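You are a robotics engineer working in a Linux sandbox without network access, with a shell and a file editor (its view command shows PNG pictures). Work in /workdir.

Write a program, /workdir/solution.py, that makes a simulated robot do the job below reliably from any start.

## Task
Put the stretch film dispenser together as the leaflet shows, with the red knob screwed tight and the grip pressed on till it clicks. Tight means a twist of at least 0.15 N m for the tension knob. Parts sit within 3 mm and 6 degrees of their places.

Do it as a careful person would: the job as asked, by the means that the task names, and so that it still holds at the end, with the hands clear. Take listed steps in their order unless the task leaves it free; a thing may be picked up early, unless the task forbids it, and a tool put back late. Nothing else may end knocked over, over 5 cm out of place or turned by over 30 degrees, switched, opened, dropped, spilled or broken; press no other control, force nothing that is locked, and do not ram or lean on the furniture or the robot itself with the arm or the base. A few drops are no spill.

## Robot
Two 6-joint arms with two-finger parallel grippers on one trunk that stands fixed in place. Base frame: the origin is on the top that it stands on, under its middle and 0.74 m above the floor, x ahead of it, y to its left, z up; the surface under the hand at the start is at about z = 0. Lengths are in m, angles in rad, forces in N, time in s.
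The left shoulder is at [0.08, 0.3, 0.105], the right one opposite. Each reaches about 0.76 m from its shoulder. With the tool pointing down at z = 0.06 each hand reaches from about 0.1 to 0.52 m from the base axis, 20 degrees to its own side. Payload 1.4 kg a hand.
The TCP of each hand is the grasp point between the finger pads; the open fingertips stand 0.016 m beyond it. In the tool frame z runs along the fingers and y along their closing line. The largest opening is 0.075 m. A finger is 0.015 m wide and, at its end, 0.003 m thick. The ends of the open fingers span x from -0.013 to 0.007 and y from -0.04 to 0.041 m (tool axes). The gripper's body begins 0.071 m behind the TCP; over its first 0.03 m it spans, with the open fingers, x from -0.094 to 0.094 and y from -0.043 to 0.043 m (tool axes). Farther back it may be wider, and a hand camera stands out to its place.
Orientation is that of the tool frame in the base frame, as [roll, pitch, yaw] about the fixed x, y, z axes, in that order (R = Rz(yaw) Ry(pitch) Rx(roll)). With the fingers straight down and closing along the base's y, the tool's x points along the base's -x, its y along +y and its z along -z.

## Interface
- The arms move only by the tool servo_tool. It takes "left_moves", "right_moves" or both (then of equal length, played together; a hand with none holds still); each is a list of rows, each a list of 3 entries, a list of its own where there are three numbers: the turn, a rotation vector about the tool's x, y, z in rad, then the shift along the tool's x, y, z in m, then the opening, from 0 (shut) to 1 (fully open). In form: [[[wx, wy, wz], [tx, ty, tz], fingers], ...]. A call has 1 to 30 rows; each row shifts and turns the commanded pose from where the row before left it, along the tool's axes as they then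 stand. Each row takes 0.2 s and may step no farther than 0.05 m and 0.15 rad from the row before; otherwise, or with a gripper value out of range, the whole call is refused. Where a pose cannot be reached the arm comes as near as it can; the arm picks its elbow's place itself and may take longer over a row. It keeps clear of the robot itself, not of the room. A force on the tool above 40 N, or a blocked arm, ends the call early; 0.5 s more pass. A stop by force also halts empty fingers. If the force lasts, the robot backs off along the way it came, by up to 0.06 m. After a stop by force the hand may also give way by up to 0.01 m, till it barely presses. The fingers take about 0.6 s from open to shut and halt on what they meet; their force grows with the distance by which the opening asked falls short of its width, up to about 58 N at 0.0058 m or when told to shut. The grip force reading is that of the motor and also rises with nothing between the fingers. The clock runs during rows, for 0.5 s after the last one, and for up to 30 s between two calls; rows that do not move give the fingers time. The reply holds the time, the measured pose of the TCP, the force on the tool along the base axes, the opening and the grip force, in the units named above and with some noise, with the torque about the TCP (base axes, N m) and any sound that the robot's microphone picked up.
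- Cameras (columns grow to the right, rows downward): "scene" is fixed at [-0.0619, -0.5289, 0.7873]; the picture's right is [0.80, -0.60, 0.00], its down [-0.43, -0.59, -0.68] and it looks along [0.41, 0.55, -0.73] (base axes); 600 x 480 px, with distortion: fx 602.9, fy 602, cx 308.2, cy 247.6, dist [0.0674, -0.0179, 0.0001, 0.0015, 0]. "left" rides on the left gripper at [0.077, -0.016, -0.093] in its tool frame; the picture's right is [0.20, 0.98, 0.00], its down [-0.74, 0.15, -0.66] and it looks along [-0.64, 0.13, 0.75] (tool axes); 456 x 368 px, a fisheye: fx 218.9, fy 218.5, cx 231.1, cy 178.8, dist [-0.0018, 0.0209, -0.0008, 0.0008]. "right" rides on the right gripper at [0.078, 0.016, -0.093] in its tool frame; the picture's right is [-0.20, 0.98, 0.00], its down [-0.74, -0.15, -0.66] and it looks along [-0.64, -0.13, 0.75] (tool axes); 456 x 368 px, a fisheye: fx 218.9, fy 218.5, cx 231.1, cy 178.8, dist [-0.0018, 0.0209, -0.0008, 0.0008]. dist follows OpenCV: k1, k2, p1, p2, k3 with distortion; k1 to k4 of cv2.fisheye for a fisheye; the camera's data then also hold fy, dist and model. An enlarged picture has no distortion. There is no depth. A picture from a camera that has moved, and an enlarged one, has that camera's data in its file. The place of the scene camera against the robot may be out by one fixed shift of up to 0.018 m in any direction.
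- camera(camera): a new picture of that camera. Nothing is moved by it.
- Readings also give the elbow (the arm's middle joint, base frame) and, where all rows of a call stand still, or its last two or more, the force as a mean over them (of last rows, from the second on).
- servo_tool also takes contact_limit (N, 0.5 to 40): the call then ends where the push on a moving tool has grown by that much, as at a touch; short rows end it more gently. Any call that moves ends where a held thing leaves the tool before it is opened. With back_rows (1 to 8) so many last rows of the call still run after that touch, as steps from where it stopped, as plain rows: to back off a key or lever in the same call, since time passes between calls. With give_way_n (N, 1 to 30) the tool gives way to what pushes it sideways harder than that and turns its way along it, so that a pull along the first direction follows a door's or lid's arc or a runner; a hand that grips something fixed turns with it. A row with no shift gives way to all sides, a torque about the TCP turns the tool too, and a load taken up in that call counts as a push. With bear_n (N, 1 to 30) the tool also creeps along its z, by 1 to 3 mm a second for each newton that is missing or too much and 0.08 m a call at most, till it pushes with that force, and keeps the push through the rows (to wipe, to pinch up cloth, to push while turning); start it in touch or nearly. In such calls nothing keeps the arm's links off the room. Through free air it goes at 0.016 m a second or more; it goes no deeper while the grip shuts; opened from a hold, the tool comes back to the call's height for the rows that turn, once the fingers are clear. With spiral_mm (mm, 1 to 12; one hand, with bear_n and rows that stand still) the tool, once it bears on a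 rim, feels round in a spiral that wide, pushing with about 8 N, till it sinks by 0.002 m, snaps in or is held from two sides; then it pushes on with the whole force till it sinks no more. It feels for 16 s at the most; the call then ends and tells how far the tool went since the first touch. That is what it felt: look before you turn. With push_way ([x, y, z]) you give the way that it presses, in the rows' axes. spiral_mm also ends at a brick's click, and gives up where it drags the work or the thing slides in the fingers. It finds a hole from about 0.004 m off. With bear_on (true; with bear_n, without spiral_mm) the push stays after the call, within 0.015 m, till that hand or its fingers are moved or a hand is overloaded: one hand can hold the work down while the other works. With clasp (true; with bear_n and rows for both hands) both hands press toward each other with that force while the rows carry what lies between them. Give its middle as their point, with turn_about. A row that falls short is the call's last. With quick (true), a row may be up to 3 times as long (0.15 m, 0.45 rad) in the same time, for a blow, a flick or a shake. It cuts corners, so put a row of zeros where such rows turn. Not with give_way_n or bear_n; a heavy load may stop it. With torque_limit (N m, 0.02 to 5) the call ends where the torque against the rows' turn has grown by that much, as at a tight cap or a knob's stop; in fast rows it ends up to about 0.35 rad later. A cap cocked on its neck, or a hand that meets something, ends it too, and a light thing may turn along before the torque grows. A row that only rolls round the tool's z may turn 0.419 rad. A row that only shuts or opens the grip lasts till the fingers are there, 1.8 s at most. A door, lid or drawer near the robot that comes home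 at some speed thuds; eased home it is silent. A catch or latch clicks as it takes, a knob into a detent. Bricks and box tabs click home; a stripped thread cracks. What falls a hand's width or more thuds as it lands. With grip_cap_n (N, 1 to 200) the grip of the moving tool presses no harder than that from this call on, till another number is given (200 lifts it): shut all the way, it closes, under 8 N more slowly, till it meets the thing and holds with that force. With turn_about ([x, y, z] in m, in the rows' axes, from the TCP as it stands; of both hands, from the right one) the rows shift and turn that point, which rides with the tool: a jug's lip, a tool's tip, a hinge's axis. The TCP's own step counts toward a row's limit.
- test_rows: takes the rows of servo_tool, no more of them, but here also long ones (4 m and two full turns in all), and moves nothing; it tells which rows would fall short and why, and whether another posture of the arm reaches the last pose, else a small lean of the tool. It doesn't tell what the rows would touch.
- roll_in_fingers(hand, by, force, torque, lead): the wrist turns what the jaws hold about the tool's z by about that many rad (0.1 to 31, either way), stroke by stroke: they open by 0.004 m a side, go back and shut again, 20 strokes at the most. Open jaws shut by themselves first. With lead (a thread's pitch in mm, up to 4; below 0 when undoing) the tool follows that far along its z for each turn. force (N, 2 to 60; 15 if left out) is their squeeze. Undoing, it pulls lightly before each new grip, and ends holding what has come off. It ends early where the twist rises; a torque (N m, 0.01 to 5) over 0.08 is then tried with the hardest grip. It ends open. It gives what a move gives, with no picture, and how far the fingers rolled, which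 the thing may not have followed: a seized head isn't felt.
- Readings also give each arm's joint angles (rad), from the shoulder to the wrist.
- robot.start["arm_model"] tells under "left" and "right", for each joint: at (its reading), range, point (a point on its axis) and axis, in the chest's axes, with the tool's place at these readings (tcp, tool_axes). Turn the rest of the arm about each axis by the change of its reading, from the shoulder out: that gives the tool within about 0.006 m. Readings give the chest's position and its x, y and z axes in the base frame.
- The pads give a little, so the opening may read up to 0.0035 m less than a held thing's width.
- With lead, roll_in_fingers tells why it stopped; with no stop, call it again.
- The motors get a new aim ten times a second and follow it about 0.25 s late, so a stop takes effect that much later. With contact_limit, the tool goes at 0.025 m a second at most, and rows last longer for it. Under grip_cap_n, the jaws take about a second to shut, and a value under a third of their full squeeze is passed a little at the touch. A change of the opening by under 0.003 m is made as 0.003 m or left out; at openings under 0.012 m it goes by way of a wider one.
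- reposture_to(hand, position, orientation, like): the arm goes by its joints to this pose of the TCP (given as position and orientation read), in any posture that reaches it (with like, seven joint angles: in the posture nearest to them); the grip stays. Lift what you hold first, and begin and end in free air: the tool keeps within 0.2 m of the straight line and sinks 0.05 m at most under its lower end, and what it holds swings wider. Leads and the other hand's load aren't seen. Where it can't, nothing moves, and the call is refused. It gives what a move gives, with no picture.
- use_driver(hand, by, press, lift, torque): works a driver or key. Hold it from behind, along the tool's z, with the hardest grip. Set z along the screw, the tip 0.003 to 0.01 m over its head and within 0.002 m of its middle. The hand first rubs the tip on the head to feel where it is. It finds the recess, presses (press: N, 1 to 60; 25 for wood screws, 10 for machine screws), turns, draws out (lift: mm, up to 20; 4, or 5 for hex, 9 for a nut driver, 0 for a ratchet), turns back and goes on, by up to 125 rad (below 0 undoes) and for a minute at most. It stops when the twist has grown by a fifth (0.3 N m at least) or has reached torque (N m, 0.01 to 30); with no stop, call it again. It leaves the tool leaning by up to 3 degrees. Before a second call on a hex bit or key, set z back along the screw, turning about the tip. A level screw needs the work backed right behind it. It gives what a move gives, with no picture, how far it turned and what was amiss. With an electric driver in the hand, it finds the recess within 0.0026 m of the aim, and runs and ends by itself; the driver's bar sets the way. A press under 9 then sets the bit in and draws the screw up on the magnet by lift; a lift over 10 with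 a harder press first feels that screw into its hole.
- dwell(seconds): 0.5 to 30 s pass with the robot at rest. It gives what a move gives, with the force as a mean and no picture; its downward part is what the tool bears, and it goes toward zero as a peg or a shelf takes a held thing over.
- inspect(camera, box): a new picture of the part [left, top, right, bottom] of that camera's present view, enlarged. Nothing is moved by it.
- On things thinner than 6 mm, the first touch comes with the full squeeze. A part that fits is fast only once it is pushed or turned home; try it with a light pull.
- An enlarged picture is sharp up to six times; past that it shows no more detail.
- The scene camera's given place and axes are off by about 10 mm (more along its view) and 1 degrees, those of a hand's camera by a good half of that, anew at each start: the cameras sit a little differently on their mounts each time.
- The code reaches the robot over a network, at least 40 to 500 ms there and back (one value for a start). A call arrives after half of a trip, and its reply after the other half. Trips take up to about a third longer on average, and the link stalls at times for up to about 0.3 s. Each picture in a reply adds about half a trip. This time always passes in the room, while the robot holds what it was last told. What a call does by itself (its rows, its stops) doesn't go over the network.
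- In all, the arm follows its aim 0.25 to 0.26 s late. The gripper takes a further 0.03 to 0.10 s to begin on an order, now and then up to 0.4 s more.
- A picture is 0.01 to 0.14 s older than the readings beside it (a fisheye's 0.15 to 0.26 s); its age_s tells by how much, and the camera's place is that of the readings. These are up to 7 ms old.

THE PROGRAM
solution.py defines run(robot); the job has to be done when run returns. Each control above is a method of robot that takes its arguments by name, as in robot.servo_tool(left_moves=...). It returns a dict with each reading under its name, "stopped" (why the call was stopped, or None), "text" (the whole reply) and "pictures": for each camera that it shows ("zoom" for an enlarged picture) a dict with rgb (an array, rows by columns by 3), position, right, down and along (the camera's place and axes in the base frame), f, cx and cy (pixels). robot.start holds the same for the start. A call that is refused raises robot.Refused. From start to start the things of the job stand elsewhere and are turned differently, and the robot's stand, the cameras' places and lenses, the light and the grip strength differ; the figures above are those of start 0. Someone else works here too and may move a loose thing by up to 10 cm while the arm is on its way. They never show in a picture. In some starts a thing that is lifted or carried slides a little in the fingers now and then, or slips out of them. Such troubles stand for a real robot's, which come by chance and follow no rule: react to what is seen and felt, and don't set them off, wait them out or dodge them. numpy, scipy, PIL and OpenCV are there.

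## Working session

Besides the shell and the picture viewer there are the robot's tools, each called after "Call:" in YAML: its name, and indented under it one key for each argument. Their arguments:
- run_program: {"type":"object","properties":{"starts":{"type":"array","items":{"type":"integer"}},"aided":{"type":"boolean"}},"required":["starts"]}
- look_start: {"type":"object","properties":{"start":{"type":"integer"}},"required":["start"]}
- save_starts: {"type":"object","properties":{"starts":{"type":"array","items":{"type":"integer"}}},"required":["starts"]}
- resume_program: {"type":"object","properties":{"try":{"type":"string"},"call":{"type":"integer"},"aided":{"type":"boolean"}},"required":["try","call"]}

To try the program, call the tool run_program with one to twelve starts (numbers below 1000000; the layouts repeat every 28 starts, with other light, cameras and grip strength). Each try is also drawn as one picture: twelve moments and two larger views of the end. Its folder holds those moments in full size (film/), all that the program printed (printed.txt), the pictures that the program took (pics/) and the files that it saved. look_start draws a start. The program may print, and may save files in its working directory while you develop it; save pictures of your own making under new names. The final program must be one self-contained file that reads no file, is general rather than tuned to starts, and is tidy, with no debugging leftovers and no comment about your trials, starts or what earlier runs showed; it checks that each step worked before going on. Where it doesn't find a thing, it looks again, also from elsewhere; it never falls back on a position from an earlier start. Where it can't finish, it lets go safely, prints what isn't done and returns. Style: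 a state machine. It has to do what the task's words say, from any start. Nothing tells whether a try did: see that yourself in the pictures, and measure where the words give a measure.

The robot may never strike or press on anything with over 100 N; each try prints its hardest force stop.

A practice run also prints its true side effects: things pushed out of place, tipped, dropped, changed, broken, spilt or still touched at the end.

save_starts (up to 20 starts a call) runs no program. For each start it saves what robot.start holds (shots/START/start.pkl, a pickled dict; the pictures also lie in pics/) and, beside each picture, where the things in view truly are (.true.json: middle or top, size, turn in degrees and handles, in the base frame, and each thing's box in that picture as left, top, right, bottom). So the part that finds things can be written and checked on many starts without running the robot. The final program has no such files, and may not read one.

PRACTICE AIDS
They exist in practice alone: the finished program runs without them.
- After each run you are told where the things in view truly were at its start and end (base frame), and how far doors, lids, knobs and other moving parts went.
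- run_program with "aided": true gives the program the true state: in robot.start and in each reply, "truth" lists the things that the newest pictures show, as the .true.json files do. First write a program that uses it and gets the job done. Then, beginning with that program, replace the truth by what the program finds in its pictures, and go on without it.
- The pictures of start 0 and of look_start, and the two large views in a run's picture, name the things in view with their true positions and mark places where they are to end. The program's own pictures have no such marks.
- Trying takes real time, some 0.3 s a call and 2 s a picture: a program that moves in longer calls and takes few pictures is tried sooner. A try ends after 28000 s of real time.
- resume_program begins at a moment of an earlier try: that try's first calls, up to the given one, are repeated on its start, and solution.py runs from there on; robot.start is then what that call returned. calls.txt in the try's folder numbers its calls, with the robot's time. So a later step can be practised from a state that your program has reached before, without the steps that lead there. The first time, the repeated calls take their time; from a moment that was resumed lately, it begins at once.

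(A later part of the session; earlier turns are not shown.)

```bash
cd /workdir && cat src/c_vision.py src/f_sight.py
```

```text
# ---------------------------------------------------------------- pictures

class View:
    """One picture with its lens. Points are in the camera's axes."""

    def __init__(self, data):
        self.rgb = data["rgb"]
        self.size = np.array(self.rgb.shape[1::-1])
        axes = np.array([data["right"], data["down"], data["along"]]).T
        self.given = pose(data["position"], Rotation.from_matrix(axes).as_matrix())
        self.f = np.array([data["f"], data.get("fy", data["f"])])
        self.centre = np.array([data["cx"], data["cy"]])
        self.dist = np.array(data.get("dist", np.zeros(5)), float)
        self.fisheye = data.get("model") == "fisheye"
        self.smooth = cv2.GaussianBlur(self.rgb.astype(np.float32), (0, 0), 0.8) + 12
        self.log = np.log(self.smooth)
        self.light = self.log.mean(axis=2)
        chroma = self.log @ CHROMA.T
        grey = (norm(chroma) < 0.2) & (self.light > 3.8) & (self.light < 5.4)
        self.chroma = chroma - (np.median(chroma[grey], axis=0) if grey.sum() > 100 else 0)

    def project(self, P):
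        k = self.dist
        if self.fisheye:
            r = norm(P[:, :2]) + 1e-12
            t = np.arctan2(r, P[:, 2])
            t = t * (1 + k[0] * t ** 2 + k[1] * t ** 4 + k[2] * t ** 6 + k[3] * t ** 8)
            return P[:, :2] * (t / r)[:, None] * self.f + self.centre
        x, y = (P[:, :2] / np.maximum(P[:, 2:], 0.003)).T
        r2 = np.minimum(x * x + y * y, 2.0)
        g = 1 + k[0] * r2 + k[1] * r2 ** 2 + k[4] * r2 ** 3
        return np.c_[x * g + 2 * k[2] * x * y + k[3] * (r2 + 2 * x * x),
                     y * g + k[2] * (r2 + 2 * y * y) + 2 * k[3] * x * y] * self.f + self.centre

    def rays(self, uv):
        K = np.array([[self.f[0], 0, self.centre[0]], [0, self.f[1], self.centre[1]], [0, 0, 1]])
        undo = cv2.fisheye.undistortPoints if self.fisheye else cv2.undistortPoints
        xy = undo(np.asarray(uv, float).reshape(-1, 1, 2), K, self.dist).reshape(-1, 2)
        return unit(np.c_[xy, np.ones(len(xy))])

    def shows(self, uv, margin=3):
        return ((uv > margin) & (uv < self.size - 1 - margin)).all(axis=1)

    def mask(self, bodies, grow=0):
        """The pixels that these convex bodies fill."""
        out = np.zeros(self.light.shape, np.uint8)
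        for body in bodies:
            if body[:, 2].max() > 0.01:
                uv = self.project(body)
                cv2.fillConvexPoly(out, np.round(np.clip(uv[hull(uv)], -2e4, 2e4) * 8).astype(np.int32), 1, shift=3)
        return cv2.dilate(out, np.ones((2 * grow + 1,) * 2, np.uint8)) > 0

    def strength(self, tone):
        """How strongly each pixel has this tone."""
        if tone == "dark":
            return np.where(norm(self.chroma) < 0.2, -self.light, -9)
        hue, spread = HUES[tone]
        off = wrap(np.arctan2(self.chroma[..., 1], self.chroma[..., 0]) - hue * DEG)
        return norm(self.chroma) * (np.abs(off) < spread * DEG)


def hull(uv):
    return cv2.convexHull(uv.astype(np.float32), returnPoints=False)[:, 0]


def within(polygon, points, margin):
    side = np.roll(polygon, -1, axis=0) - polygon
    out = unit(np.c_[side[:, 1], -side[:, 0]])
    return (points @ out.T - (out * polygon).sum(axis=1)).max(axis=1) < margin


def bodies_of(shape, T):
    return [apply(T, body) for _, body in shape]


def outline(view, shape, T, hidden):
    """Points along the visible outline of a shape: (tone, shape points, pixels, outward normals) a body.

    Bodies of one tone merge, later bodies cover earlier ones, and one without a tone only covers."""
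    placed = bodies_of(shape, T)
    flat = [view.project(P) for P in placed]
    hulls = [hull(uv) for uv in flat]
    found = []
    for k, ((tone, body), P, uv, a) in enumerate(zip(shape, placed, flat, hulls)):
        if tone is None or len(a) < 3:
            continue
        b = np.roll(a, -1)
        side = uv[b] - uv[a]
        ends = np.r_[0, np.cumsum(norm(side))]
        s = np.arange(2, ends[-1], max(4, ends[-1] / 3000))
        i = np.searchsorted(ends, s) - 1
        t = ((s - ends[i]) / (ends[i + 1] - ends[i]))[:, None]
        pixels = uv[a[i]] + side[i] * t
        t = t * P[a[i], 2:] / (t * P[a[i], 2:] + (1 - t) * P[b[i], 2:])
        points = body[a[i]] * (1 - t) + body[b[i]] * t
        keep = view.shows(pixels) & (apply(T, points)[:, 2] > 0.02)
        keep[keep] = ~hidden[tuple(pixels[keep].astype(int).T[::-1])]
        for j, (other, _) in enumerate(shape):
            if j != k and (j > k or other == tone) and keep.any() and len(hulls[j]) > 2:
                keep[keep] = ~within(flat[j][hulls[j]], pixels[keep], -0.3 if other == tone else 3)
        if keep.any():
            found.append((tone, points[keep], pixels[keep], unit(np.c_[side[i, 1], -side[i, 0]])[keep]))
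    return found


def find_edges(view, tone, pixels, normals, reach):
    """How far along each normal the edge of a thing of this tone lies, and how clear it is (0 to 1)."""
    s = np.arange(-reach - 4, reach + 4.1, 0.5)
    along = np.c_[-normals[:, 1], normals[:, 0]]
    grids = [((pixels + along * a)[:, None] + normals[:, None] * s[:, None]).astype(np.float32) for a in (-1.5, 0, 1.5)]
    colour = np.mean([cv2.remap(view.smooth, g[..., 0], g[..., 1], cv2.INTER_LINEAR, borderMode=cv2.BORDER_REPLICATE)
                      for g in grids], axis=0)
    drop = np.log(np.roll(colour, 2, axis=1) / np.roll(colour, -2, axis=1)) / 2
    if tone == "steel":
        score = 0.5 * norm(drop)
    elif tone == "dark":
        score = -drop.mean(axis=2)
    else:
        score = drop @ (level(HUES[tone][0] * DEG)[:2] @ CHROMA)
    if tone == "green":
        score = np.maximum(score, 0.15 * norm(drop))
    peak = (score > np.roll(score, 1, axis=1)) & (score >= np.roll(score, -1, axis=1)) & (np.abs(s) <= reach)
    best = np.argmax(np.minimum(score, 0.04 + 0.25 * score) * peak * np.exp(-0.8 * (s / reach) ** 2), axis=1)
    rows = np.arange(len(pixels))
    clear = np.clip((score[rows, best] - 0.008) / 0.022, 0, 1) * peak[rows, best]
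    near = np.clip(best[:, None] + np.arange(-5, 6), 0, len(s) - 1)
    patch = colour[rows[:, None], near]
    slope = np.maximum((np.diff(patch, axis=1) * unit(patch[:, -1] - patch[:, 0])[:, None]).sum(axis=2), 0) ** 2
    return s[best] + slope @ np.arange(-2.25, 2.3, 0.5) / (slope.sum(axis=1) + 1e-9), clear


class Fit:
    """A shape's pose T in the camera's axes, found by laying its outline on the edges in the views.

    leeway holds how far it may be from `expected` along and about its own axes; cover holds bodies in front of it.
    support is the share of the visible outline that lies on edges."""

    def __init__(self, views, shape, expected, leeway, cover=(), start=None, reach=0.02):
        self.T = expected if start is None else start
        self.support, self.shares, self.points = 0.0, {}, 0
        hidden = [view.mask(cover, 2 + int(0.006 * view.f[0])) for view in views]
        x = untwist(inv(expected) @ self.T)
        for share in (1, 0.7, 0.5, 0.3, 0.2, 0.1, 0, 0):
            rows = []
            for view, mask in zip(views, hidden):
                span = int(max(3, reach * share * view.f[0]))
                for tone, points, pixels, normals in outline(view, shape, self.T, mask):
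                    off, clear = find_edges(view, tone, pixels, normals, span)
                    flat = [view.project(apply(expected @ twist(x + d), points)) for d in np.r_[np.eye(6), np.zeros((1, 6))] * 1e-6]
                    slopes = np.array([((uv - flat[6]) * normals).sum(axis=1) for uv in flat[:6]]).T * 1e6
                    rows.append((slopes, off, clear, np.full(len(off), max(0.9, span / 4)), np.full(len(off), tone)))
            if sum(len(row[1]) for row in rows) < 12:
                return
            J, off, clear, width, tones = (np.concatenate(column) for column in zip(*rows))
            step, stiff = np.zeros(6), np.diag(1 / np.square(leeway))
            for slack in (3, 2, 1.5, 1, 1, 1):
                weight = clear / (1 + ((off - J @ step) / (width * slack)) ** 2) ** 2 / 4
                self.information = J.T @ (J * weight[:, None]) + stiff
                step = np.linalg.solve(self.information, J.T @ (weight * off) - stiff @ x)
            x = x + step
            self.T = expected @ twist(x)
        on_edge = (np.abs(off - J @ step) < 1.5) & (clear > 0.3)
        self.support, self.points = on_edge.mean(), int(on_edge.sum())
        self.shares = {tone: on_edge[tones == tone].mean() for tone in set(tones)}


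def slide_onto(view, shape, tone, T, cover, reach):
    """Turn a pose about the camera, by up to reach, to where the shape's bodies of this tone best cover it."""
    inner = view.mask(bodies_of([part for part in shape if part[0] == tone], T))
    if not inner.any():
        return T
    value, hidden = view.strength(tone), view.mask(cover)
    if tone == "dark":
        value = np.clip((value - np.percentile(value[~hidden], 40) - 0.3) * 5, -1, 1)
    else:
        value = np.clip((value - 0.22) * 8, -1, 1)
    value[hidden] = 0
    rim = cv2.dilate(inner.astype(np.uint8), np.ones((17, 17), np.uint8)) > 0
    r = int(reach * view.f[0]) + 1
    match = cv2.matchTemplate(np.pad(value.astype(np.float32), r), (2.0 * inner - rim).astype(np.float32), cv2.TM_CCORR)
    shift = np.array(np.unravel_index(match.argmax(), match.shape))[::-1] - r
    middle = np.argwhere(inner).mean(axis=0)[::-1]
    return pose(R=swing(*view.rays([middle, middle + shift]))) @ T


def patches(view, tone, hidden):
    """Connected patches of a tone, cut at several strengths, as masks."""
    value = view.strength(tone)
    cuts = np.arange(-4.9, -3.2, 0.13) if tone == "dark" else (0.14, 0.22, 0.32, 0.48)
    for cut in cuts:
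        mask = cv2.morphologyEx(((value > cut) & ~hidden).astype(np.uint8), cv2.MORPH_OPEN, np.ones((2, 2), np.uint8))
        for contour in cv2.findContours(mask, cv2.RETR_EXTERNAL, cv2.CHAIN_APPROX_NONE)[0]:
            if 25 < cv2.contourArea(contour) < 0.6 * mask.size:
                yield cv2.drawContours(np.zeros_like(mask), [contour], -1, 1, -1) > 0


# ---------------------------------------------------------------- finding things

def on_level(view, pixels, z):
    """Where the rays through pixels meet a level plane."""
    rays = view.rays(pixels) @ view.camera[:3, :3].T
    return view.camera[:3, 3] + rays * ((z - view.camera[2, 3]) / np.minimum(rays[:, 2:], -0.02))


def sightings(view, kind, cover, thorough=False):
    """Likely places of a thing in a wide picture, best first; each is a list of poses that it may have there."""
    hidden, to_camera, found = view.mask(cover, 2), inv(view.camera), []
    for patch in patches(view, kind.tone, hidden):
        pixels = np.argwhere(patch)[:, ::-1]
        for rest in map(kind.resting, kind.rests if thorough else kind.rests[:1]):
            height = apply(rest, kind.middle)[2]
            ground = on_level(view, pixels[::1 + len(pixels) // 300], height)
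            middle = np.median(ground, axis=0)
            if not (0.0 < middle[0] < 0.58 and abs(middle[1]) < 0.7):
                continue
            along = heading(np.linalg.eigh(np.cov(ground[:, :2].T))[1][:, 1])
            turns = (0, -0.3, 0.3, np.pi / 2) if kind is FRAME or lies(rest) else (0,)
            for turn in turns:
                T = pose(middle * [1, 1, 0], rot(Z * (along + turn))) @ rest
                drawn = view.mask(bodies_of(kind.shape, to_camera @ T)) & ~hidden
                overlap = (drawn & patch).sum() / (drawn | patch).sum()
                if overlap > 0.4:
                    found.append((overlap, T))
    places = []
    for overlap, T in sorted(found, key=lambda pair: -pair[0]):
        place = next((p for p in places if norm((apply(T, kind.middle) - apply(p[0], kind.middle))[:2]) < 0.03), None)
        if place is None:
            places.append([T])
        elif all(abs(T[2, 2] - U[2, 2]) > 0.5 for U in place):
            place.append(T)
    return places[:4]


def stands_out(view, tone, bodies, cover, faintly):
    """Whether the picture has this tone where the bodies are, clearly or else faintly."""
    free = ~view.mask(cover, 3)
    inner = view.mask(bodies)
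    rim = view.mask(bodies, 10) & ~inner & free
    if (inner & free).sum() < 200 or rim.sum() < 50:
        return False
    if tone == "dark":
        return np.percentile(view.light[rim], 65) - np.median(view.light[inner & free]) > (0.1 if faintly else 0.25)
    return (view.strength(tone)[inner & free] > 0.15).mean() > (0.2 if faintly else 0.45)


def match(view, shape, T, axes, leeway, cover, reach=0.025, slide=None):
    """Fit a shape that is expected at T; leeway is in `axes`. Gives the fit, with its pose as .pose."""
    local, expected = moved(shape, inv(axes) @ T), inv(view.camera) @ axes
    start = expected
    if slide:
        slid = slide_onto(view, local, shape[0][0], expected, cover, slide)[:3, 3]
        up = expected[:3, 2]
        start = pose(slid * (expected[:3, 3] @ up) / (slid @ up), expected[:3, :3])
    fit = Fit([view], local, expected, leeway, cover, start, reach)
    fit.pose = view.camera @ fit.T @ inv(axes) @ T
    return fit


def match_resting(view, kind, poses, cover, thorough):
    """Fit a loose part that rests near one of these poses; None if it is not there.

    A thorough search also tries every other way in which it may have come to rest there."""
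    def trials(poses, lean, doubt):
        for T, slide in product(poses, (0.2, None)):
            fit = match(view, kind.shape, T, pose(apply(T, kind.middle)), [0.03, 0.03, 0.005, lean, lean, 0.3], cover, 0.04, slide)
            lowest, askew = apply(fit.pose, kind.corners)[:, 2].min(), np.abs(kind.rests - lean_of(fit.pose)).min()
            merit = fit.support - doubt - 0.06 * (not kind.ready(fit.pose)) - 0.3 * max(0, askew - 0.12)
            merit -= ((lowest - np.clip(lowest, 0, BOARD)) / 0.03) ** 2
            bodies = bodies_of(kind.shape, inv(view.camera) @ fit.pose)
            if merit > 0.58 and fit.points > 40 and stands_out(view, kind.tone, bodies, cover, merit > 0.73):
                yield merit, fit

    def turned(T, angles):
        return [turn_about(apply(T, kind.middle), rot(Z * angle * DEG)) @ T for angle in angles]

    turns = (0, 180) if kind is GRIP else (0, -20, 20) if kind is KNOB else (0,)
    found = list(trials([U for T in poses for U in turned(kind.settled(T), turns)], 0.015, 0))
    if thorough and all(merit < 0.75 for merit, _ in found):
        rests = [pose(apply(poses[0], kind.middle) * [1, 1, 0]) @ kind.resting(lean) for lean in kind.rests]
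        every = [U for T in rests for U in turned(T, range(0, 360, 30) if lies(T) else turns)]
        found += trials(poses + every, 0.1, 0.04)
    return max(found, key=lambda pair: pair[0], default=(0, None))[1]


def fit_fingers(arm):
    """Find how the camera truly sits against the fingers; tells whether that worked."""
    shape, tips = finger_shape(arm.width), box([0.004, -0.009], [-0.045, 0.045], [0.016, -0.01])
    view = arm.look(apply(arm.tool, tips), 0.008)
    local, expected, fits = moved(shape, pose(-TIP)), inv(arm.given_mount) @ pose(TIP), []
    for depth in (0, -0.007, 0.007, -0.014, 0.014):
        start = raised(expected, depth)
        start = pose(slide_onto(view, local, "dark", start, [], 0.12)[:3, 3], expected[:3, :3])
        fits.append(Fit([view], local, expected, [0.008] * 3 + [0.008] * 3, start=start, reach=0.03))
    best = max(fits, key=lambda fit: fit.support)
    if best.support > 0.7:
        arm.mount = arm.finger_mount = pose(TIP) @ inv(best.T)
    return best.support > 0.7


def calibrate(arms, sights, frame):
    """Set the joints' offsets so that all sights of the frame agree; gives its pose and the sights' misfits."""
    def unpack(x):
        mounts = [turn_about(TIP, rot(x[9 + 9 * k:12 + 9 * k])) @ arm.finger_mount for k, arm in enumerate(arms)]
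        return pose([x[0], x[1], BOARD], rot(Z * x[2])), [x[3 + 9 * k:9 + 9 * k] for k in range(len(arms))], mounts

    def misfits(x):
        T, offsets, mounts = unpack(x)
        return np.array([untwist(inv(T) @ arms[k].chain.forward(joints + offsets[k]) @ mounts[k] @ seen)
                         for k, joints, seen in sights]) / ([0.0015] * 3 + [0.006] * 3)

    spread = np.r_[[10] * 3, ([0.04] * 6 + [0.008] * 3) * len(arms)]
    x = np.r_[frame[:2, 3], heading(frame[:3, 0]), np.zeros(9 * len(arms))]
    x = least_squares(lambda x: np.r_[misfits(x).ravel(), x / spread], x, loss="soft_l1", f_scale=2, x_scale=0.01).x
    frame, offsets, mounts = unpack(x)
    for arm, offset, mount in zip(arms, offsets, mounts):
        arm.offsets, arm.mount = offset, mount
    return frame, norm(misfits(x))
```

```bash
cd /workdir && cat src/d_arm.py src/e_room.py
```

```text
# ---------------------------------------------------------------- the arms

class Setback(Exception):
    """A step did not work."""


class Chain:
    """An arm's kinematics. Its fourth reading is the third joint; the third reading never moves."""

    JOINTS = [0, 1, 3, 4, 5, 6]

    def __init__(self, start, side):
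        model, chest = start["arm_model"][side], np.array(start["chest position"])
        self.at = np.array(model["at"])[self.JOINTS]
        self.range = np.array(model["range"])[self.JOINTS]
        self.points = np.array(model["point"])[self.JOINTS] + chest
        self.axes = unit(np.array(model["axis"])[self.JOINTS])
        self.tool = pose(model["tcp"] + chest, Rotation.from_matrix(np.array(model["tool_axes"]).T).as_matrix())
        self.wrist = self.points[5] + self.axes[5] * ((self.points[4] - self.points[5]) @ self.axes[5])
        self.wrist_in_tool = apply(inv(self.tool), self.wrist)
        # The arm sways when its elbow is almost straight, so that is counted as out of range.
        self.range[2, 0] = self.at[2] - angle_about(self.axes[1], *np.diff(self.points[1:4], axis=0)) + 0.33

    def forward(self, q):
        T = np.eye(4)
        for point, axis, angle in zip(self.points, self.axes, q - self.at):
            T = T @ turn_about(point, rot(axis * angle))
        return T @ self.tool

    def inverse(self, T):
        P, A, across = self.points, self.axes, self.axes[1]
        wrist = apply(T, self.wrist_in_tool)
        swivel = angle_about(A[0], self.wrist - P[0], wrist - P[0])
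        back = rot(-A[0] * swivel)
        wrist, turn = P[0] + back @ (wrist - P[0]), back @ T[:3, :3] @ self.tool[:3, :3].T
        pitch = angle_about(across, A[5], turn @ A[5])
        span = wrist - rot(across * pitch) @ (self.wrist - P[3]) - P[1]
        upper, fore = P[2] - P[1], P[3] - P[2]
        a, b, c = norm([upper, fore, span])
        if not abs(a - b) < c < a + b:
            return None
        elbow = np.arccos((c * c - a * a - b * b) / (2 * a * b)) - angle_about(across, upper, fore)
        shoulder = angle_about(across, upper + rot(across * elbow) @ fore, span)
        turn = rot(-across * pitch) @ turn
        sideways = angle_about(A[4], A[5], turn @ A[5])
        roll = angle_about(A[5], across, rot(-A[4] * sideways) @ turn @ across)
        middle = self.range.mean(axis=1)
        return middle + wrap(self.at + [swivel, shoulder, elbow, pitch - shoulder - elbow, sideways, roll] - middle)


def straight(start, goal, step=0.02, turn=0.08):
    w, d = rotvec(inv(start) @ goal), goal[:3, 3] - start[:3, 3]
    n = int(max(norm(d) / step, norm(w) / turn)) + 1
    return [pose(start[:3, 3] + d * t, start[:3, :3] @ rot(w * t)) for t in np.arange(1, n + 1) / n]


def raised(T, by):
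    return pose(Z * by) @ T


class Arm:
    """One arm with its camera. Poses are true ones: the joints' offsets are allowed for."""

    def __init__(self, robot, readings, side):
        self.robot, self.readings, self.side = robot, readings, side
        self.chain = Chain(robot.start, side)
        self.base = self.chain.points[0]
        self.outward = np.sign(self.base[1])
        self.offsets = np.zeros(6)
        self.lens = View(robot.start["pictures"][side])
        self.given_mount = self.mount = inv(self.read_pose) @ self.lens.given
        self.opening = FULL_OPENING
        self.load = self.held = self.span = None
        self.aim = np.eye(4)
        self.sounds = []

    def read(self, name):
        return np.array(self.readings[f"{self.side}_{name}"])

    @property
    def read_pose(self):
        return pose(self.read("position"), Rotation.from_euler("xyz", self.read("orientation")).as_matrix())

    @property
    def width(self):
        return float(self.read("grip_width"))

    @property
    def tool(self):
        return self.chain.forward(self.chain.inverse(self.read_pose) + self.offsets)

    @property
    def load_shape(self):
        """The held part's shape; the rubber grip is flattened between the fingers."""
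        across, squash = self.held[1, :3], 0.07 * (self.load is GRIP)
        return moved(self.load.shape, pose(R=np.eye(3) - squash * np.outer(across, across)))

    def joints(self, T):
        q = self.chain.inverse(T)
        return None if q is None else q - self.offsets

    def slack(self, T):
        """How far the joints stay from their ends at this pose."""
        q = self.joints(T)
        return -1.0 if q is None else min((q - self.chain.range[:, 0]).min(), (self.chain.range[:, 1] - q).min())

    def bearing(self, point):
        return heading(point - self.base)

    def arc(self, start, goal):
        """The poses along an even move of the joints."""
        a, b = self.chain.inverse(start), self.chain.inverse(goal)
        n = int(np.abs(b - a) @ [16, 14, 12, 10, 8, 8] * 0.6) + 1
        while True:
            path = [start] + [self.chain.forward(a + (b - a) * t) for t in np.arange(1, n + 1) / n]
            steps = np.array([untwist(inv(p) @ q) for p, q in zip(path, path[1:])])
            excess = max(norm(steps[:, :3]).max() / 0.032, norm(steps[:, 3:]).max() / 0.13)
            if excess <= 1:
                return path[1:]
            n = int(n * excess) + 1

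    def play(self, rows, **limits):
        """Run rows; tells whether they all ran."""
        for first in range(0, len(rows), 30):
            batch = rows[first:first + 30]
            reply = self.robot.servo_tool(**{self.side + "_moves": batch}, **limits)
            self.readings.update(reply)
            self.sounds.append(str(reply.get("heard")))
            for turn, shift, _ in batch:
                self.aim = self.aim @ pose(shift, rot(turn))
            if self.load and self.width < self.span - 0.012:
                kind, self.load = self.load, None
                raise Setback(f"the {kind.name} is not in the hand")
            if reply["stopped"] or "out of reach" in reply["text"]:
                return False
        return True

    def row(self, step=np.eye(4)):
        return [list(rotvec(step)), list(step[:3, 3]), 0.0 if self.load else self.opening / FULL_OPENING]

    def follow(self, path, rest=0, **limits):
        """Take the tool through these poses, and rest for some rows."""
        joints = [self.joints(T) for T in path]
        if any(q is None for q in joints):
            raise Setback("a pose is out of reach")
        poses = [self.read_pose]
        for q in joints:
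            poses += straight(poses[-1], self.chain.forward(q), 0.045, 0.145)
        return self.play([self.row(inv(a) @ b) for a, b in zip(poses, poses[1:])] + [self.row()] * rest, **limits)

    def line(self, goal, step=0.02, rest=0, **limits):
        return self.follow(straight(self.tool, goal, step), rest, **limits)

    def retrace(self, aim, rise):
        """Take back the rows since the arm had this aim, and so its push, and rise a little more."""
        aims = [self.aim] + straight(self.aim, aim @ pose(self.tool[2, :3] * rise), 0.01)
        self.play([self.row(inv(a) @ b) for a, b in zip(aims, aims[1:])] + [self.row()])

    def wiggle(self, radius):
        """Go once round a small level circle and back to its middle."""
        ring = [np.zeros(3)] + [radius * level(a) for a in np.arange(9) * np.pi / 4] + [np.zeros(3)]
        self.play([self.row(pose((b - a) @ self.tool[:3, :3])) for a, b in zip(ring, ring[1:])])

    def come_down(self, goal):
        """Lower the fingertips to a pose, nudging them against the arm's friction; backs off if they meet something."""
        aim = self.aim
        self.line(raised(goal, 0.003), 0.008)
        for _ in range(3):
            if 0.0008 < norm(apply(self.tool, TIP) - apply(goal, TIP)) < 0.012:
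                self.line(goal, rest=1)
        if apply(self.tool, TIP)[2] > apply(goal, TIP)[2] + 0.006:
            self.retrace(aim, 0.005)
            raise Setback(f"something is in the way of the {self.side} fingers")

    def open(self, opening):
        self.load, self.opening = None, opening
        self.play([self.row()] * 2)

    def shut(self, kind, span):
        """Grip a part where it is this wide."""
        self.load, self.span = kind, span
        self.play([self.row()] * 3, grip_cap_n=kind.squeeze)

    def pause(self):
        self.readings.update(self.robot.dwell(seconds=0.5))

    def look(self, points=None, margin=0.0):
        """A picture, enlarged round these points if any are given; None if they are out of view."""
        if points is None:
            data = self.robot.camera(camera=self.side)["pictures"][self.side]
        else:
            near = apply(inv(self.tool @ self.mount), points)
            uv, grow = self.lens.project(near), 4 + margin * self.lens.f[0] / norm(near.mean(axis=0))
            low, high = np.maximum(uv.min(axis=0) - grow, 0), np.minimum(uv.max(axis=0) + grow, self.lens.size)
            if (high - low).min() < 16:
                return None
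            data = self.robot.inspect(camera=self.side, box=[int(v) for v in np.r_[low, high]])["pictures"]["zoom"]
        view = View(data)
        view.joints = self.chain.inverse(self.read_pose)
        view.tool = self.chain.forward(view.joints + self.offsets)
        view.camera = view.tool @ self.mount
        view.fingers = bodies_of(finger_shape(self.width), inv(self.mount))
        return view


# ---------------------------------------------------------------- room to move

def distance(points, solid):
    """From points to an upright rounded block (x, half length, half width, rounding, bottom, top)."""
    x, length, width, rounding, low, high = solid
    side = np.hypot(np.maximum(np.abs(points[:, 0] - x) - length, 0), np.maximum(np.abs(points[:, 1]) - width, 0)) - rounding
    up = np.maximum(low - points[:, 2], points[:, 2] - high)
    return (np.hypot(np.maximum(side, 0), np.maximum(up, 0)) + np.minimum(np.maximum(side, up), 0)).min()


class Room:
    """Where the things are, and the ways for a hand between them."""

    def __init__(self):
        self.loose = {}
        self.fitted = []
        self.frame = None
        self.floor = BOARD + SPINDLE_TOP

    def things(self):
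        """Each known thing with its pose."""
        known = dict(self.loose)
        if self.frame is not None:
            known.update({kind: self.frame @ seat_of(kind) for kind in self.fitted})
            known[FRAME] = self.frame
        return known

    def gap(self, points, skip=()):
        """The least distance from points to the things, and to the tub and the leaflet behind the board."""
        gaps = [1.0]
        for kind, T in self.things().items():
            if kind not in skip:
                local = apply(inv(T), points)
                gaps += [distance(local, solid) for solid in kind.solids]
        if self.frame is not None:
            ahead, aside, z = self.frame[0, 3] + 0.177 - points[:, 0], points[:, 1] - self.frame[1, 3], points[:, 2]
            gaps += [np.max([ahead + 0.005, aside + 0.29, z - 0.08], axis=0).min(),
                     np.max([0.94 * (ahead + 0.36 * z), -0.26 - aside, z - 0.27], axis=0).min()]
        return min(gaps)

    def clearance(self, arm, T, opening, skip=(), flying=False, load=None):
        """How clear the hand is at a pose; below zero if it collides or is out of reach.

        Only while flying do the fingers and the load have to keep off the board."""
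        slack = arm.slack(T)
        if slack < 0:
            return -1.0
        body = apply(T, HAND_POINTS)
        points = apply(T, np.vstack([HAND_POINTS, finger_points(round(opening, 3))] + ([] if load is None else [load])))
        own_base = distance(points - arm.base * [1, 1, 0], (0, 0, 0, 0.07, 0, 0.16))
        gaps = [self.gap(points, skip), own_base, slack - 0.07, (points if flying else body)[:, 2].min() - self.floor]
        if self.frame is not None:
            rods = apply(inv(T) @ self.frame, ROD_POINTS[:, :3])
            gaps += [(norm(rods - np.clip(rods, *block)) - ROD_POINTS[:, 3]).min() for block in HAND_BLOCKS]
        return min(gaps)

    def flight(self, arm, T):
        if arm.load is None:
            return self.clearance(arm, T, arm.opening, flying=True)
        return self.clearance(arm, T, arm.span, flying=True, load=apply(arm.held, arm.load.corners[::6]))

    def route(self, arm, goal):
        """The freest way to a pose, over the things where that is needed, and by how much it is less free than wished."""
        start, best = arm.tool, (None, 1.0)
        for height, squared in [(h, False) for h in np.r_[0, np.arange(0.08, 0.33, 0.04)]] + [(h, True) for h in (0.16, 0.2, 0.24, 0.28)]:
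            up = self.aloft(arm, start, height) if not squared else self.aloft(arm, self.squared(arm, start), height)
            over = self.aloft(arm, self.squared(arm, goal) if squared else goal, height)
            if up is None or over is None:
                continue
            join = arm.arc if squared else lambda a, b: [] if a is b else straight(a, b, 0.025)
            path = join(start, up) + arm.arc(up, over) + join(over, goal)
            gaps = np.array([self.flight(arm, T) for T in [start] + path])
            places = np.array([T[:3, 3] for T in [start] + path])
            wished = np.minimum(gaps[0] + 0.2 * norm(places - places[0]), gaps[-1] + 0.2 * norm(places - places[-1]))
            lack = (np.minimum(wished - 0.003, 0.025) - gaps).max()
            if lack < best[1] and (lack <= 0 or gaps[1:].min() > 0.001):
                best = (path, lack)
            if lack <= 0:
                break
        return best

    def travel(self, arm, goal):
        path, _ = self.route(arm, goal)
        if path is None:
            raise Setback(f"there is no free way for the {arm.side} arm")
        if not arm.follow(path, rest=1):
            raise Setback(f"the {arm.side} arm was stopped on its way")

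    @staticmethod
    def squared(arm, T):
        """The pose turned to face away from the arm's foot."""
        return turn_about(T[:3, 3], rot(Z * (arm.bearing(T[:3, 3]) - facing(T)))) @ T

    @staticmethod
    def aloft(arm, T, height):
        """The pose at this height at least, leaning as far as the arm needs."""
        if T[2, 3] >= height:
            return T if arm.slack(T) > -0.5 else None
        across = np.cross(level(arm.bearing(T[:3, 3])), Z)
        for lean in np.r_[0:50:5, -5:-35:-5] * DEG:
            higher = pose([T[0, 3], T[1, 3], height], rot(across * lean) @ T[:3, :3])
            if arm.slack(higher) > 0.12:
                return higher
        return None

    def vantages(self, arm, target, distances, tilts, sights, clear):
        """Free poses from which the camera sees a point; each sight is in degrees off the tool's z, toward the fingertips and aside."""
        found = []
        for far, tilt, (ahead, aside), turn in product(distances, tilts, sights, range(-60, 61, 15)):
            R = tool_axes(arm.bearing(target) + turn * DEG, tilt * DEG)
            T = pose(target - R @ (far * rot(-Y * ahead * DEG) @ rot(X * aside * DEG) @ Z + arm.mount[:3, 3]), R)
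            if arm.slack(T) > 0.15 and self.flight(arm, T) > clear:
                found.append(T)
        return found
```

```bash
cd /workdir && cat hooks.py extra.py build.py dev.py ov.py fn.sh sm.py cl.py
```

```text
# ======== dev hooks
import pickle, time, traceback, inspect as _insp
np.set_printoptions(precision=1, suppress=True, linewidth=170)
LOG = open('log.txt', 'w'); DUMP = []; N = [0]; TRUTH = {}
_print = print
def log(*a): _print(*a, file=LOG, flush=True)
def print(*a): log('!!', *a); _print(*a)
def mm(v): return np.round(np.asarray(v) * 1e3, 1)
def tilt_of(T): return np.round(np.degrees([T[0, 2], T[1, 2]]), 1)
class Rec:
    def __init__(s, robot):
        s._r = robot; s.start = robot.start; s.Refused = robot.Refused
        for t in robot.start.get('truth', []): TRUTH[t['name']] = t
    def __getattr__(s, n):
        def f(**kw):
            r = getattr(s._r, n)(**kw); N[0] += 1
            for t in r.get('truth', []): TRUTH[t['name']] = t
            if n == 'servo_tool':
                for side in ('left', 'right'):
                    if side + '_moves' in kw:
                        rows = kw[side + '_moves']
                        extra = [l[:110] for l in r['text'].split('\n') if not l.startswith(('left', 'right', 'clock', 'chest', 'stop', 'head'))]
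                        who = [fr.function for fr in _insp.stack()[1:7] if fr.function not in ('play', 'follow', 'run', 'w', 'f')][:2]
                        log(f" #{N[0]} {r['clock']}s {side[0]} {'<'.join(who)} n{len(rows)}", {k: v for k, v in kw.items() if 'moves' not in k} or '', mm(r[side + '_position']), 'F', r[side + '_wrist_force'], 'Tz', r[side + '_ft_torque'][2], 'w', r[side + '_grip_width'], r[side + '_grasp_force'], (r['stopped'] or '')[:80], extra or '')
            DUMP.append(dict(n=N[0], call=n, kw=kw, r={k: v for k, v in r.items() if k not in ('truth',)}))
            return r
        return f
def overlay(view, local, T, cover, name):
    im = np.ascontiguousarray(view.rgb[:, :, ::-1]).copy()
    hid = view.mask(cover, 2 + int(0.006 * view.f[0]))
    for tone, P, uv, n in outline(view, local, T, hid):
        off, cl = find_edges(view, tone, uv, n, 3)
        for p, o, c in zip(uv, off, cl): cv2.circle(im, tuple((p * 4).astype(int)), 4, (0, 255, 0) if abs(o) < 1.5 and c > .3 else (0, 0, 255), -1, cv2.LINE_AA, 2)
    cv2.putText(im, name, (3, 14), 0, 0.5, (0, 255, 255), 1)
    return im
FITS = []; LAST = [None]; CHOSEN = [None]; MR = open('mr.pkl', 'wb')
_mr = match_resting
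def match_resting(view, kind, poses, cover, thorough):
    CHOSEN[0] = out = _mr(view, kind, poses, cover, thorough)
    pickle.dump(dict(n=N[0], camera=view.camera, kind=kind.name, poses=poses, cover=[b.astype(np.float32) for b in cover], thorough=thorough, truth=TRUTH.get(kind.name), out=out and (out.support, out.pose)), MR); MR.flush()
    return out
_Fi = Fit.__init__
def Fi(self, views, shape, expected, leeway, cover=(), start=None, reach=0.02):
    _Fi(self, views, shape, expected, leeway, cover, start, reach); FITS.append((self, views[0], shape, cover))
Fit.__init__ = Fi
def seen(owner, name, describe):
    old = owner[name] if isinstance(owner, dict) else getattr(owner, name)
    def w(*a, **k):
        del FITS[:]; out = old(*a, **k); good = out is not None and out is not False; LAST[0] = out
        if FITS:
            f, v, sh, cov = max(FITS, key=lambda q: q[0].support + (q[0] is CHOSEN[0]))
            tag = f'{N[0]:03d}_{name}'
            cv2.imwrite(tag + '.jpg', overlay(v, sh, f.T, cov, f'{tag} {f.support:.2f} {"ok" if good else "NO"}'))
            log(f'{tag}', 'ok' if good else 'NO', f'{f.support:.2f} n{f.points}', {str(t): round(float(s), 2) for t, s in f.shares.items()} if len(f.shares) > 1 else '', *describe(f, *a)); del FITS[:]
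        else: log(name, 'no view')
        return out
    if isinstance(owner, dict): owner[name] = w
    else: setattr(owner, name, w)
def vs_truth(kind, T):
    t = TRUTH.get(kind.name)
    return ('err', mm(apply(T, kind.middle if kind is not FRAME else Z * 0.078) - t['centre']), 'ttilt', t['tilt']) if t else ()
seen(globals(), 'fit_fingers', lambda f, arm: (arm.side, mm(untwist(inv(arm.given_mount) @ arm.mount)[:3]), np.degrees(untwist(inv(arm.given_mount) @ arm.mount)[3:])))
seen(Job, 'see_frame', lambda f, job, arm, T, *a: (arm.side, 'shift at tip', mm(apply(f.pose, [SPINDLE_X, 0, SPINDLE_TOP]) - apply(T, [SPINDLE_X, 0, SPINDLE_TOP])), 'tilt', tilt_of(f.pose), *vs_truth(FRAME, f.pose)))
seen(Job, 'see_rod', lambda f, job, arm: (arm.side, 'shift at tip', mm(apply(f.pose, [arm.load.rod_x, 0, arm.load.rod_top]) - apply(job.room.frame, [arm.load.rod_x, 0, arm.load.rod_top]))))
seen(Job, 'see_loose', lambda f, job, arm, kind, T: (arm.side, kind.name, mm(f.pose[:3, 3]), 'shift', mm(f.pose[:3, 3] - T[0][:3, 3]), 'lean', round(np.degrees(np.arccos(np.clip(f.pose[2,2],-1,1)))), 'h', round(np.degrees(heading(f.pose[:3,2]))), *vs_truth(kind, f.pose)))
seen(Job, 'see_load', lambda f, job, arm: (arm.side, arm.load.name, 'held', mm(arm.held[:3, 3]), 'axis', np.degrees(np.arcsin(arm.held[:2, 2])), *vs_truth(arm.load, f.pose)))
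seen(Job, 'see_from_side', lambda f, job, arm, T: ('own', mm(T[:3, 3]), tilt_of(T), *(('side', mm(LAST[0][:3, 3]), tilt_of(LAST[0])) if LAST[0] is not None else ())))
seen(Job, 'see_fitted', lambda f, job, arm, kind, *a: (arm.side, kind.name, mm(f.pose[2, 3] - BOARD - kind.seat), TRUTH.get(kind.name, {}).get('centre'), TRUTH.get(kind.name, {}).get('tilt')))
seen(Job, 'see_knob', lambda f, job, arm: (mm(apply(inv(job.room.frame), f.pose[:3, 3])), tilt_of(f.pose), *[TRUTH[KNOB.name][q] for q in ('centre', 'yaw', 'tilt')], 'frame', *[TRUTH[FRAME.name][q] for q in ('centre', 'yaw', 'tilt')]))
_si = Job.sight_in
def si(self, arm, *a):
    out = _si(self, arm, *a); T = inv(self.room.frame) @ arm.tool @ arm.held; t, f = TRUTH.get(arm.load.name), TRUTH.get(FRAME.name)
    log('   fused', mm(T[:3, 3]), tilt_of(T), 'middle', mm(apply(T, arm.load.middle)), *(('truly', mm(np.array(t['centre']) - f['centre'] + Z * 0.078), t['tilt']) if t else ())); return out
Job.sight_in = si
_cal = calibrate
def calibrate(arms, sights, frame):
    out = _cal(arms, sights, frame); log('calib', mm(out[0][:3, 3]), round(np.degrees(heading(out[0][:3, 0])), 1), out[1], *[np.degrees(a.offsets) for a in arms]); return out
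_line = Arm.line
def line(self, goal, *a, **k):
    out = _line(self, goal, *a, **k); T = self.tool; log('      miss', mm(T[:3, 3] - goal[:3, 3]), np.degrees(rotvec(T @ inv(goal))), *(('foot', mm(apply(inv(JOB[0].room.frame) @ T, self.held[:3, 3]))) if self.load and JOB[0].room.frame is not None else ())); return out
Arm.line = line
_wig = Arm.wiggle
def wig(self, r):
    _wig(self, r); log('      miss wiggle foot', mm(apply(inv(JOB[0].room.frame) @ self.tool, self.held[:3, 3])))
Arm.wiggle = wig
def state_hook(name):
    old = getattr(Job, name)
    def w(self):
        log(f'== {name}', getattr(self.kind, 'name', ''), getattr(self.arm, 'side', ''), f'call {N[0]} cpu {time.process_time():.0f}'); snapshot(self, name); return old(self)
    w.__name__ = name
    setattr(Job, name, w)
def snapshot(job, name):
    k = lambda x: None if x is None else x.name
    pickle.dump(dict(state=name, n=N[0], kind=k(job.kind), arm=getattr(job.arm, 'side', None), start={q: v for q, v in job.robot.start.items() if q != 'truth'} if N[0] == 0 else None,
        arms=[{**{q: v for q, v in vars(a).items() if q not in ('robot', 'readings', 'load', 'chain', 'lens')}, 'load': k(a.load)} for a in job.arms],
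        room={**vars(job.room), 'loose': {q.name: v for q, v in job.room.loose.items()}, 'fitted': [q.name for q in job.room.fitted]},
        job={q: v for q, v in vars(job).items() if isinstance(v, (int, float, bool, str, np.ndarray))}), SNAP); SNAP.flush()
SNAP = open('snap.pkl', 'wb'); JOB = []
for _n in STATES:
    if hasattr(Job, _n): state_hook(_n)
def run(robot):
    robot = Rec(robot)
    try:
        if RESUME:
            import base64, zlib
            first, S = pickle.loads(zlib.decompress(base64.b64decode(RESUME))); now = robot.start; robot.start = first
            job = Job(robot); JOB.append(job); K = {q.name: q for q in PARTS}; K[None] = None; N[0] = S['n']
            job.left.readings.update(now)
            for a, d in zip(job.arms, S['arms']): vars(a).update(d); a.load = K[d['load']]
            vars(job.room).update(S['room']); job.room.loose = {K[q]: v for q, v in S['room']['loose'].items()}; job.room.fitted = [K[q] for q in S['room']['fitted']]
            vars(job).update(S['job']); job.kind = K[S['kind']]; job.arm = S['arm'] and getattr(job, S['arm']); job.rise = getattr(job, S['state'])
        else:
            job = Job(robot); JOB.append(job)
        job.run()
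    except Exception:
        log(traceback.format_exc()); _print(traceback.format_exc()[-200:])
    log('END calls', N[0], 'cpu', time.process_time())
    pickle.dump(DUMP, open('dump.pkl', 'wb'))
_thread = Job.thread; DROPPED = set()
def thread(self):
    arm, kind, room = self.arm, self.kind, self.room
    if kind in DROPPED: return _thread(self)
    DROPPED.add(kind); rng = np.random.default_rng(int(abs(room.frame[0, 3]) * 1e7) + PARTS.index(kind))
    self.use(arm); here = arm.tool
    for k in range(300):
        p = here[:3, 3] + [rng.uniform(-.03, .06), rng.uniform(-.05, .05), 0]; p[2] = rng.uniform(.09, .17); p[0] = np.clip(p[0], .27, .42)
        extra = rng.uniform(55, 120) if kind not in (GRIP,) else rng.uniform(0, 80)
        T = pose(p, tool_axes(arm.bearing(p) + rng.uniform(-1.5, 1.5), np.arcsin(-here[2, 0]) + extra * DEG))
        if arm.slack(T) > .12 and room.flight(arm, T) > .025 and room.route(arm, T)[1] <= 0: break
    else: return _thread(self)
    room.travel(arm, T); log('   DROP', kind.name, mm(p), 'extra', round(extra)); arm.open(FULL_OPENING); self.setbacks -= 1 * (self.setbacks > 0)
    raise Setback('forced drop')
Job.thread = thread
def grip_knob(self):
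    self.tight = True; self.lift_clear(self.left); return self.choose
Job.grip_knob = grip_knob
"""build.py [final] | build.py resume RUN CALL : concatenates src into solution.py"""
import glob,sys,pickle,zlib,base64,re
core=''.join(open(f).read() for f in sorted(glob.glob('src/*.py')))
def snaps(run):
    f=open(glob.glob(f'runs/{run}*')[0]+'/snap.pkl','rb'); out=[]
    while True:
        try: out.append(pickle.load(f))
        except EOFError: return out
if __name__=='__main__':
    if sys.argv[1:2]==['final']: open('solution.py','w').write(core); sys.exit()
    res=None
    if sys.argv[1:2]==['resume']:
        S=snaps(sys.argv[2]); first=(snaps(sys.argv[4]) if len(sys.argv)>4 else S)[0]['start']
        first['pictures']={k:{**v,'rgb':v['rgb']*0} for k,v in first['pictures'].items()}
        s=[q for q in S if q['n']==int(sys.argv[3])][-1]; s['start']=None
        res=base64.b64encode(zlib.compress(pickle.dumps((first,s)))).decode(); print('resume in',s['state'])
    states=re.findall(r'    def (\w+)\(self\):',core[core.index('# ---- states'):]); states=[s for s in states if s!='missing']
    extra=open('extra.py').read() if glob.glob('extra.py') else ''
    open('solution.py','w').write(core+'\n'+extra+f'\nRESUME={res!r}\nSTATES={states!r}\n'+open('hooks.py').read())
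import pickle,glob,time
from build import core,snaps
exec(core)
np.set_printoptions(precision=1,suppress=True,linewidth=170)
from mont import mont
def load(run,n=None,first=None):
    S=snaps(run); D=pickle.load(open(glob.glob(f'runs/{run}*')[0]+'/dump.pkl','rb'))
    class R: start=(snaps(first) if first else S)[0]['start']; Refused=KeyError
    job=Job(R); s=[q for q in S if n is None or q['n']<=n][-1]; K={q.name:q for q in PARTS}; K[None]=None
    for a,d in zip(job.arms,s['arms']): vars(a).update(d); a.load=K[d['load']]
    vars(job.room).update(s['room']); job.room.loose={K[q]:v for q,v in s['room']['loose'].items()}; job.room.fitted=[K[q] for q in s['room']['fitted']]
    vars(job).update(s['job']); job.kind=K[s['kind']]; job.arm=s['arm'] and getattr(job,s['arm'])
    for d in D:
        if (n is None or d['n']<=n) and 'left_position' in d['r']: job.left.readings.update(d['r'])
    return job,{d['n']:d for d in D}
def view_of(job,D,n):
    d=D[n]; arm=getattr(job,d['kw']['camera'])
    class Rb:
        camera=inspect=staticmethod(lambda **k:{'pictures':{arm.side:list(d['r']['pictures'].values())[0]}})
    old=arm.robot; arm.robot=Rb; v=arm.look(); arm.robot=old; return arm,v
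def overlay(view,shape,T,cover=(),name=''):
    im=np.ascontiguousarray(view.rgb[:,:,::-1]).copy(); hid=view.mask(cover,2+int(0.006*view.f[0]))
    for tone,P,uv,n in outline(view,shape,inv(view.camera)@T,hid):
        off,cl=find_edges(view,tone,uv,n,3)
        for p,o,c in zip(uv,off,cl): cv2.circle(im,tuple((p*4).astype(int)),3,(0,255,0) if abs(o)<1.5 and c>.3 else (0,0,255),-1,cv2.LINE_AA,2)
    cv2.putText(im,name,(3,14),0,0.5,(0,255,255),1); return im
import sys,glob
from mont import mont
run=glob.glob(f'runs/{sys.argv[1]}*')[0]
fs=[f for n in sys.argv[4:] for f in sorted(glob.glob(f'{run}/{int(n):03d}_*.jpg'))]
import cv2
mont([cv2.imread(f) for f in fs],'v/a.png',int(sys.argv[2]),float(sys.argv[3]))
f () 
{ 
    awk -v a=$2 -v b=$3 '{ if (match($0,/^ #[0-9]+/)) n=substr($0,3,RLENGTH-2)+0; else if (match($0,/^[0-9]+_/)) n=substr($0,1,RLENGTH-1)+0; if (n>=a && n<=b) print }' runs/$1/log.txt | sed -E "s/ +/ /g; s/\['head pan[^']*'\]//" | grep -vE "${4:-XXXX}" | cut -c1-175
}
"""summary of runs: sm.py RUN"""
import sys,glob,re
for d in sorted(glob.glob(f'runs/{sys.argv[1]}*'),key=lambda d:int(d.split('start')[1])):
    L=open(d+'/log.txt').read().split('\n'); out=[]; st=''; n=0; strokes=0; tr=[]
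    for l in L:
        m=re.match(r'== (\w+) (.*?) ?(left|right)? call (\d+)',l)
        if m:
            st=m[1]; k=m[2].split()[0][:3] if m[2].strip() else ''
            if st=='turn_knob': strokes+=1
            elif st in ('pick','relay','survey','press','recover'): out.append({'pick':k,'relay':'>','survey':'S','press':'P','recover':'R'}[st]+(f'@{m[4]}' if st in('pick','survey') else ''))
        elif l.startswith('!!') and 'put together' not in l: out.append('['+l[3:].replace('Setback: ','')[:60]+']')
        elif 'wiggle foot' in l: out.append('w')
        elif ' retrace<enter' in l: out.append('AGAIN')
        elif 'Traceback' in l: out.append('TRACEBACK')
        elif 'heard' in l: out.append(re.search(r'#\d+',l)[0]+re.search(r'heard: ([^\']*)',l)[1])
        elif ' NO ' in l and st not in ('survey','find_frame','learn_arms'): out.append('no:'+l.split()[0])
        elif re.match(r' #\d+',l) and re.search(r'stop|reach|blocked|left the',l.split(' w ')[-1]) and 'twist_knob' not in l: out.append('STOP'+l.split()[0])
    print(d[5:],' '.join(out),'| strokes',strokes,L[-2][:30])
"""compact log: cl.py RUN from to  (one token per move)"""
import sys,glob,re
L=re.sub(r" ?\['head pan[^']*'\]",'',open('runs/'+sys.argv[1]+'/log.txt').read()).split('\n')
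i=next(k for k,l in enumerate(L) if re.search(sys.argv[2],l)); n=int(sys.argv[3]); out=''; cnt=0
for l in L[i:]:
    m=re.match(r' #(\d+) \S+ (\w) (\S+) n\d+ .*?\[([^\]]*)\] F \[([^\]]*)\] Tz (\S+) w (\S+) \S+(.*)',l)
    if m:
        last=m
        if not re.search("line|wig|retrace",m[3]) or len(sys.argv)>4: out+=f' |{m[1]}{m[2]} {m[3].split("<")[0]} z{m[4].split()[-1]} F({m[5].replace(" ","")}) T{m[6]}{m[8].rstrip()}'
        elif m[8].strip(): out+=f' |{m[1]}{m[8]}'
    elif 'miss' in l:
        f=re.search(r'foot \[(.*)\]',l)
        if f: out+=(" W(" if "wig" in l else " (")+','.join(f[1].split())+f' F{last[5].split()[-1]})'
    elif l.startswith(('==','!!','   fused')) or 'see_fitted' in l or ' NO ' in l:
        out+='\n'+re.sub(r' +',' ',l)[:130]; cnt+=1
        if cnt>=n: break
print(out)
```

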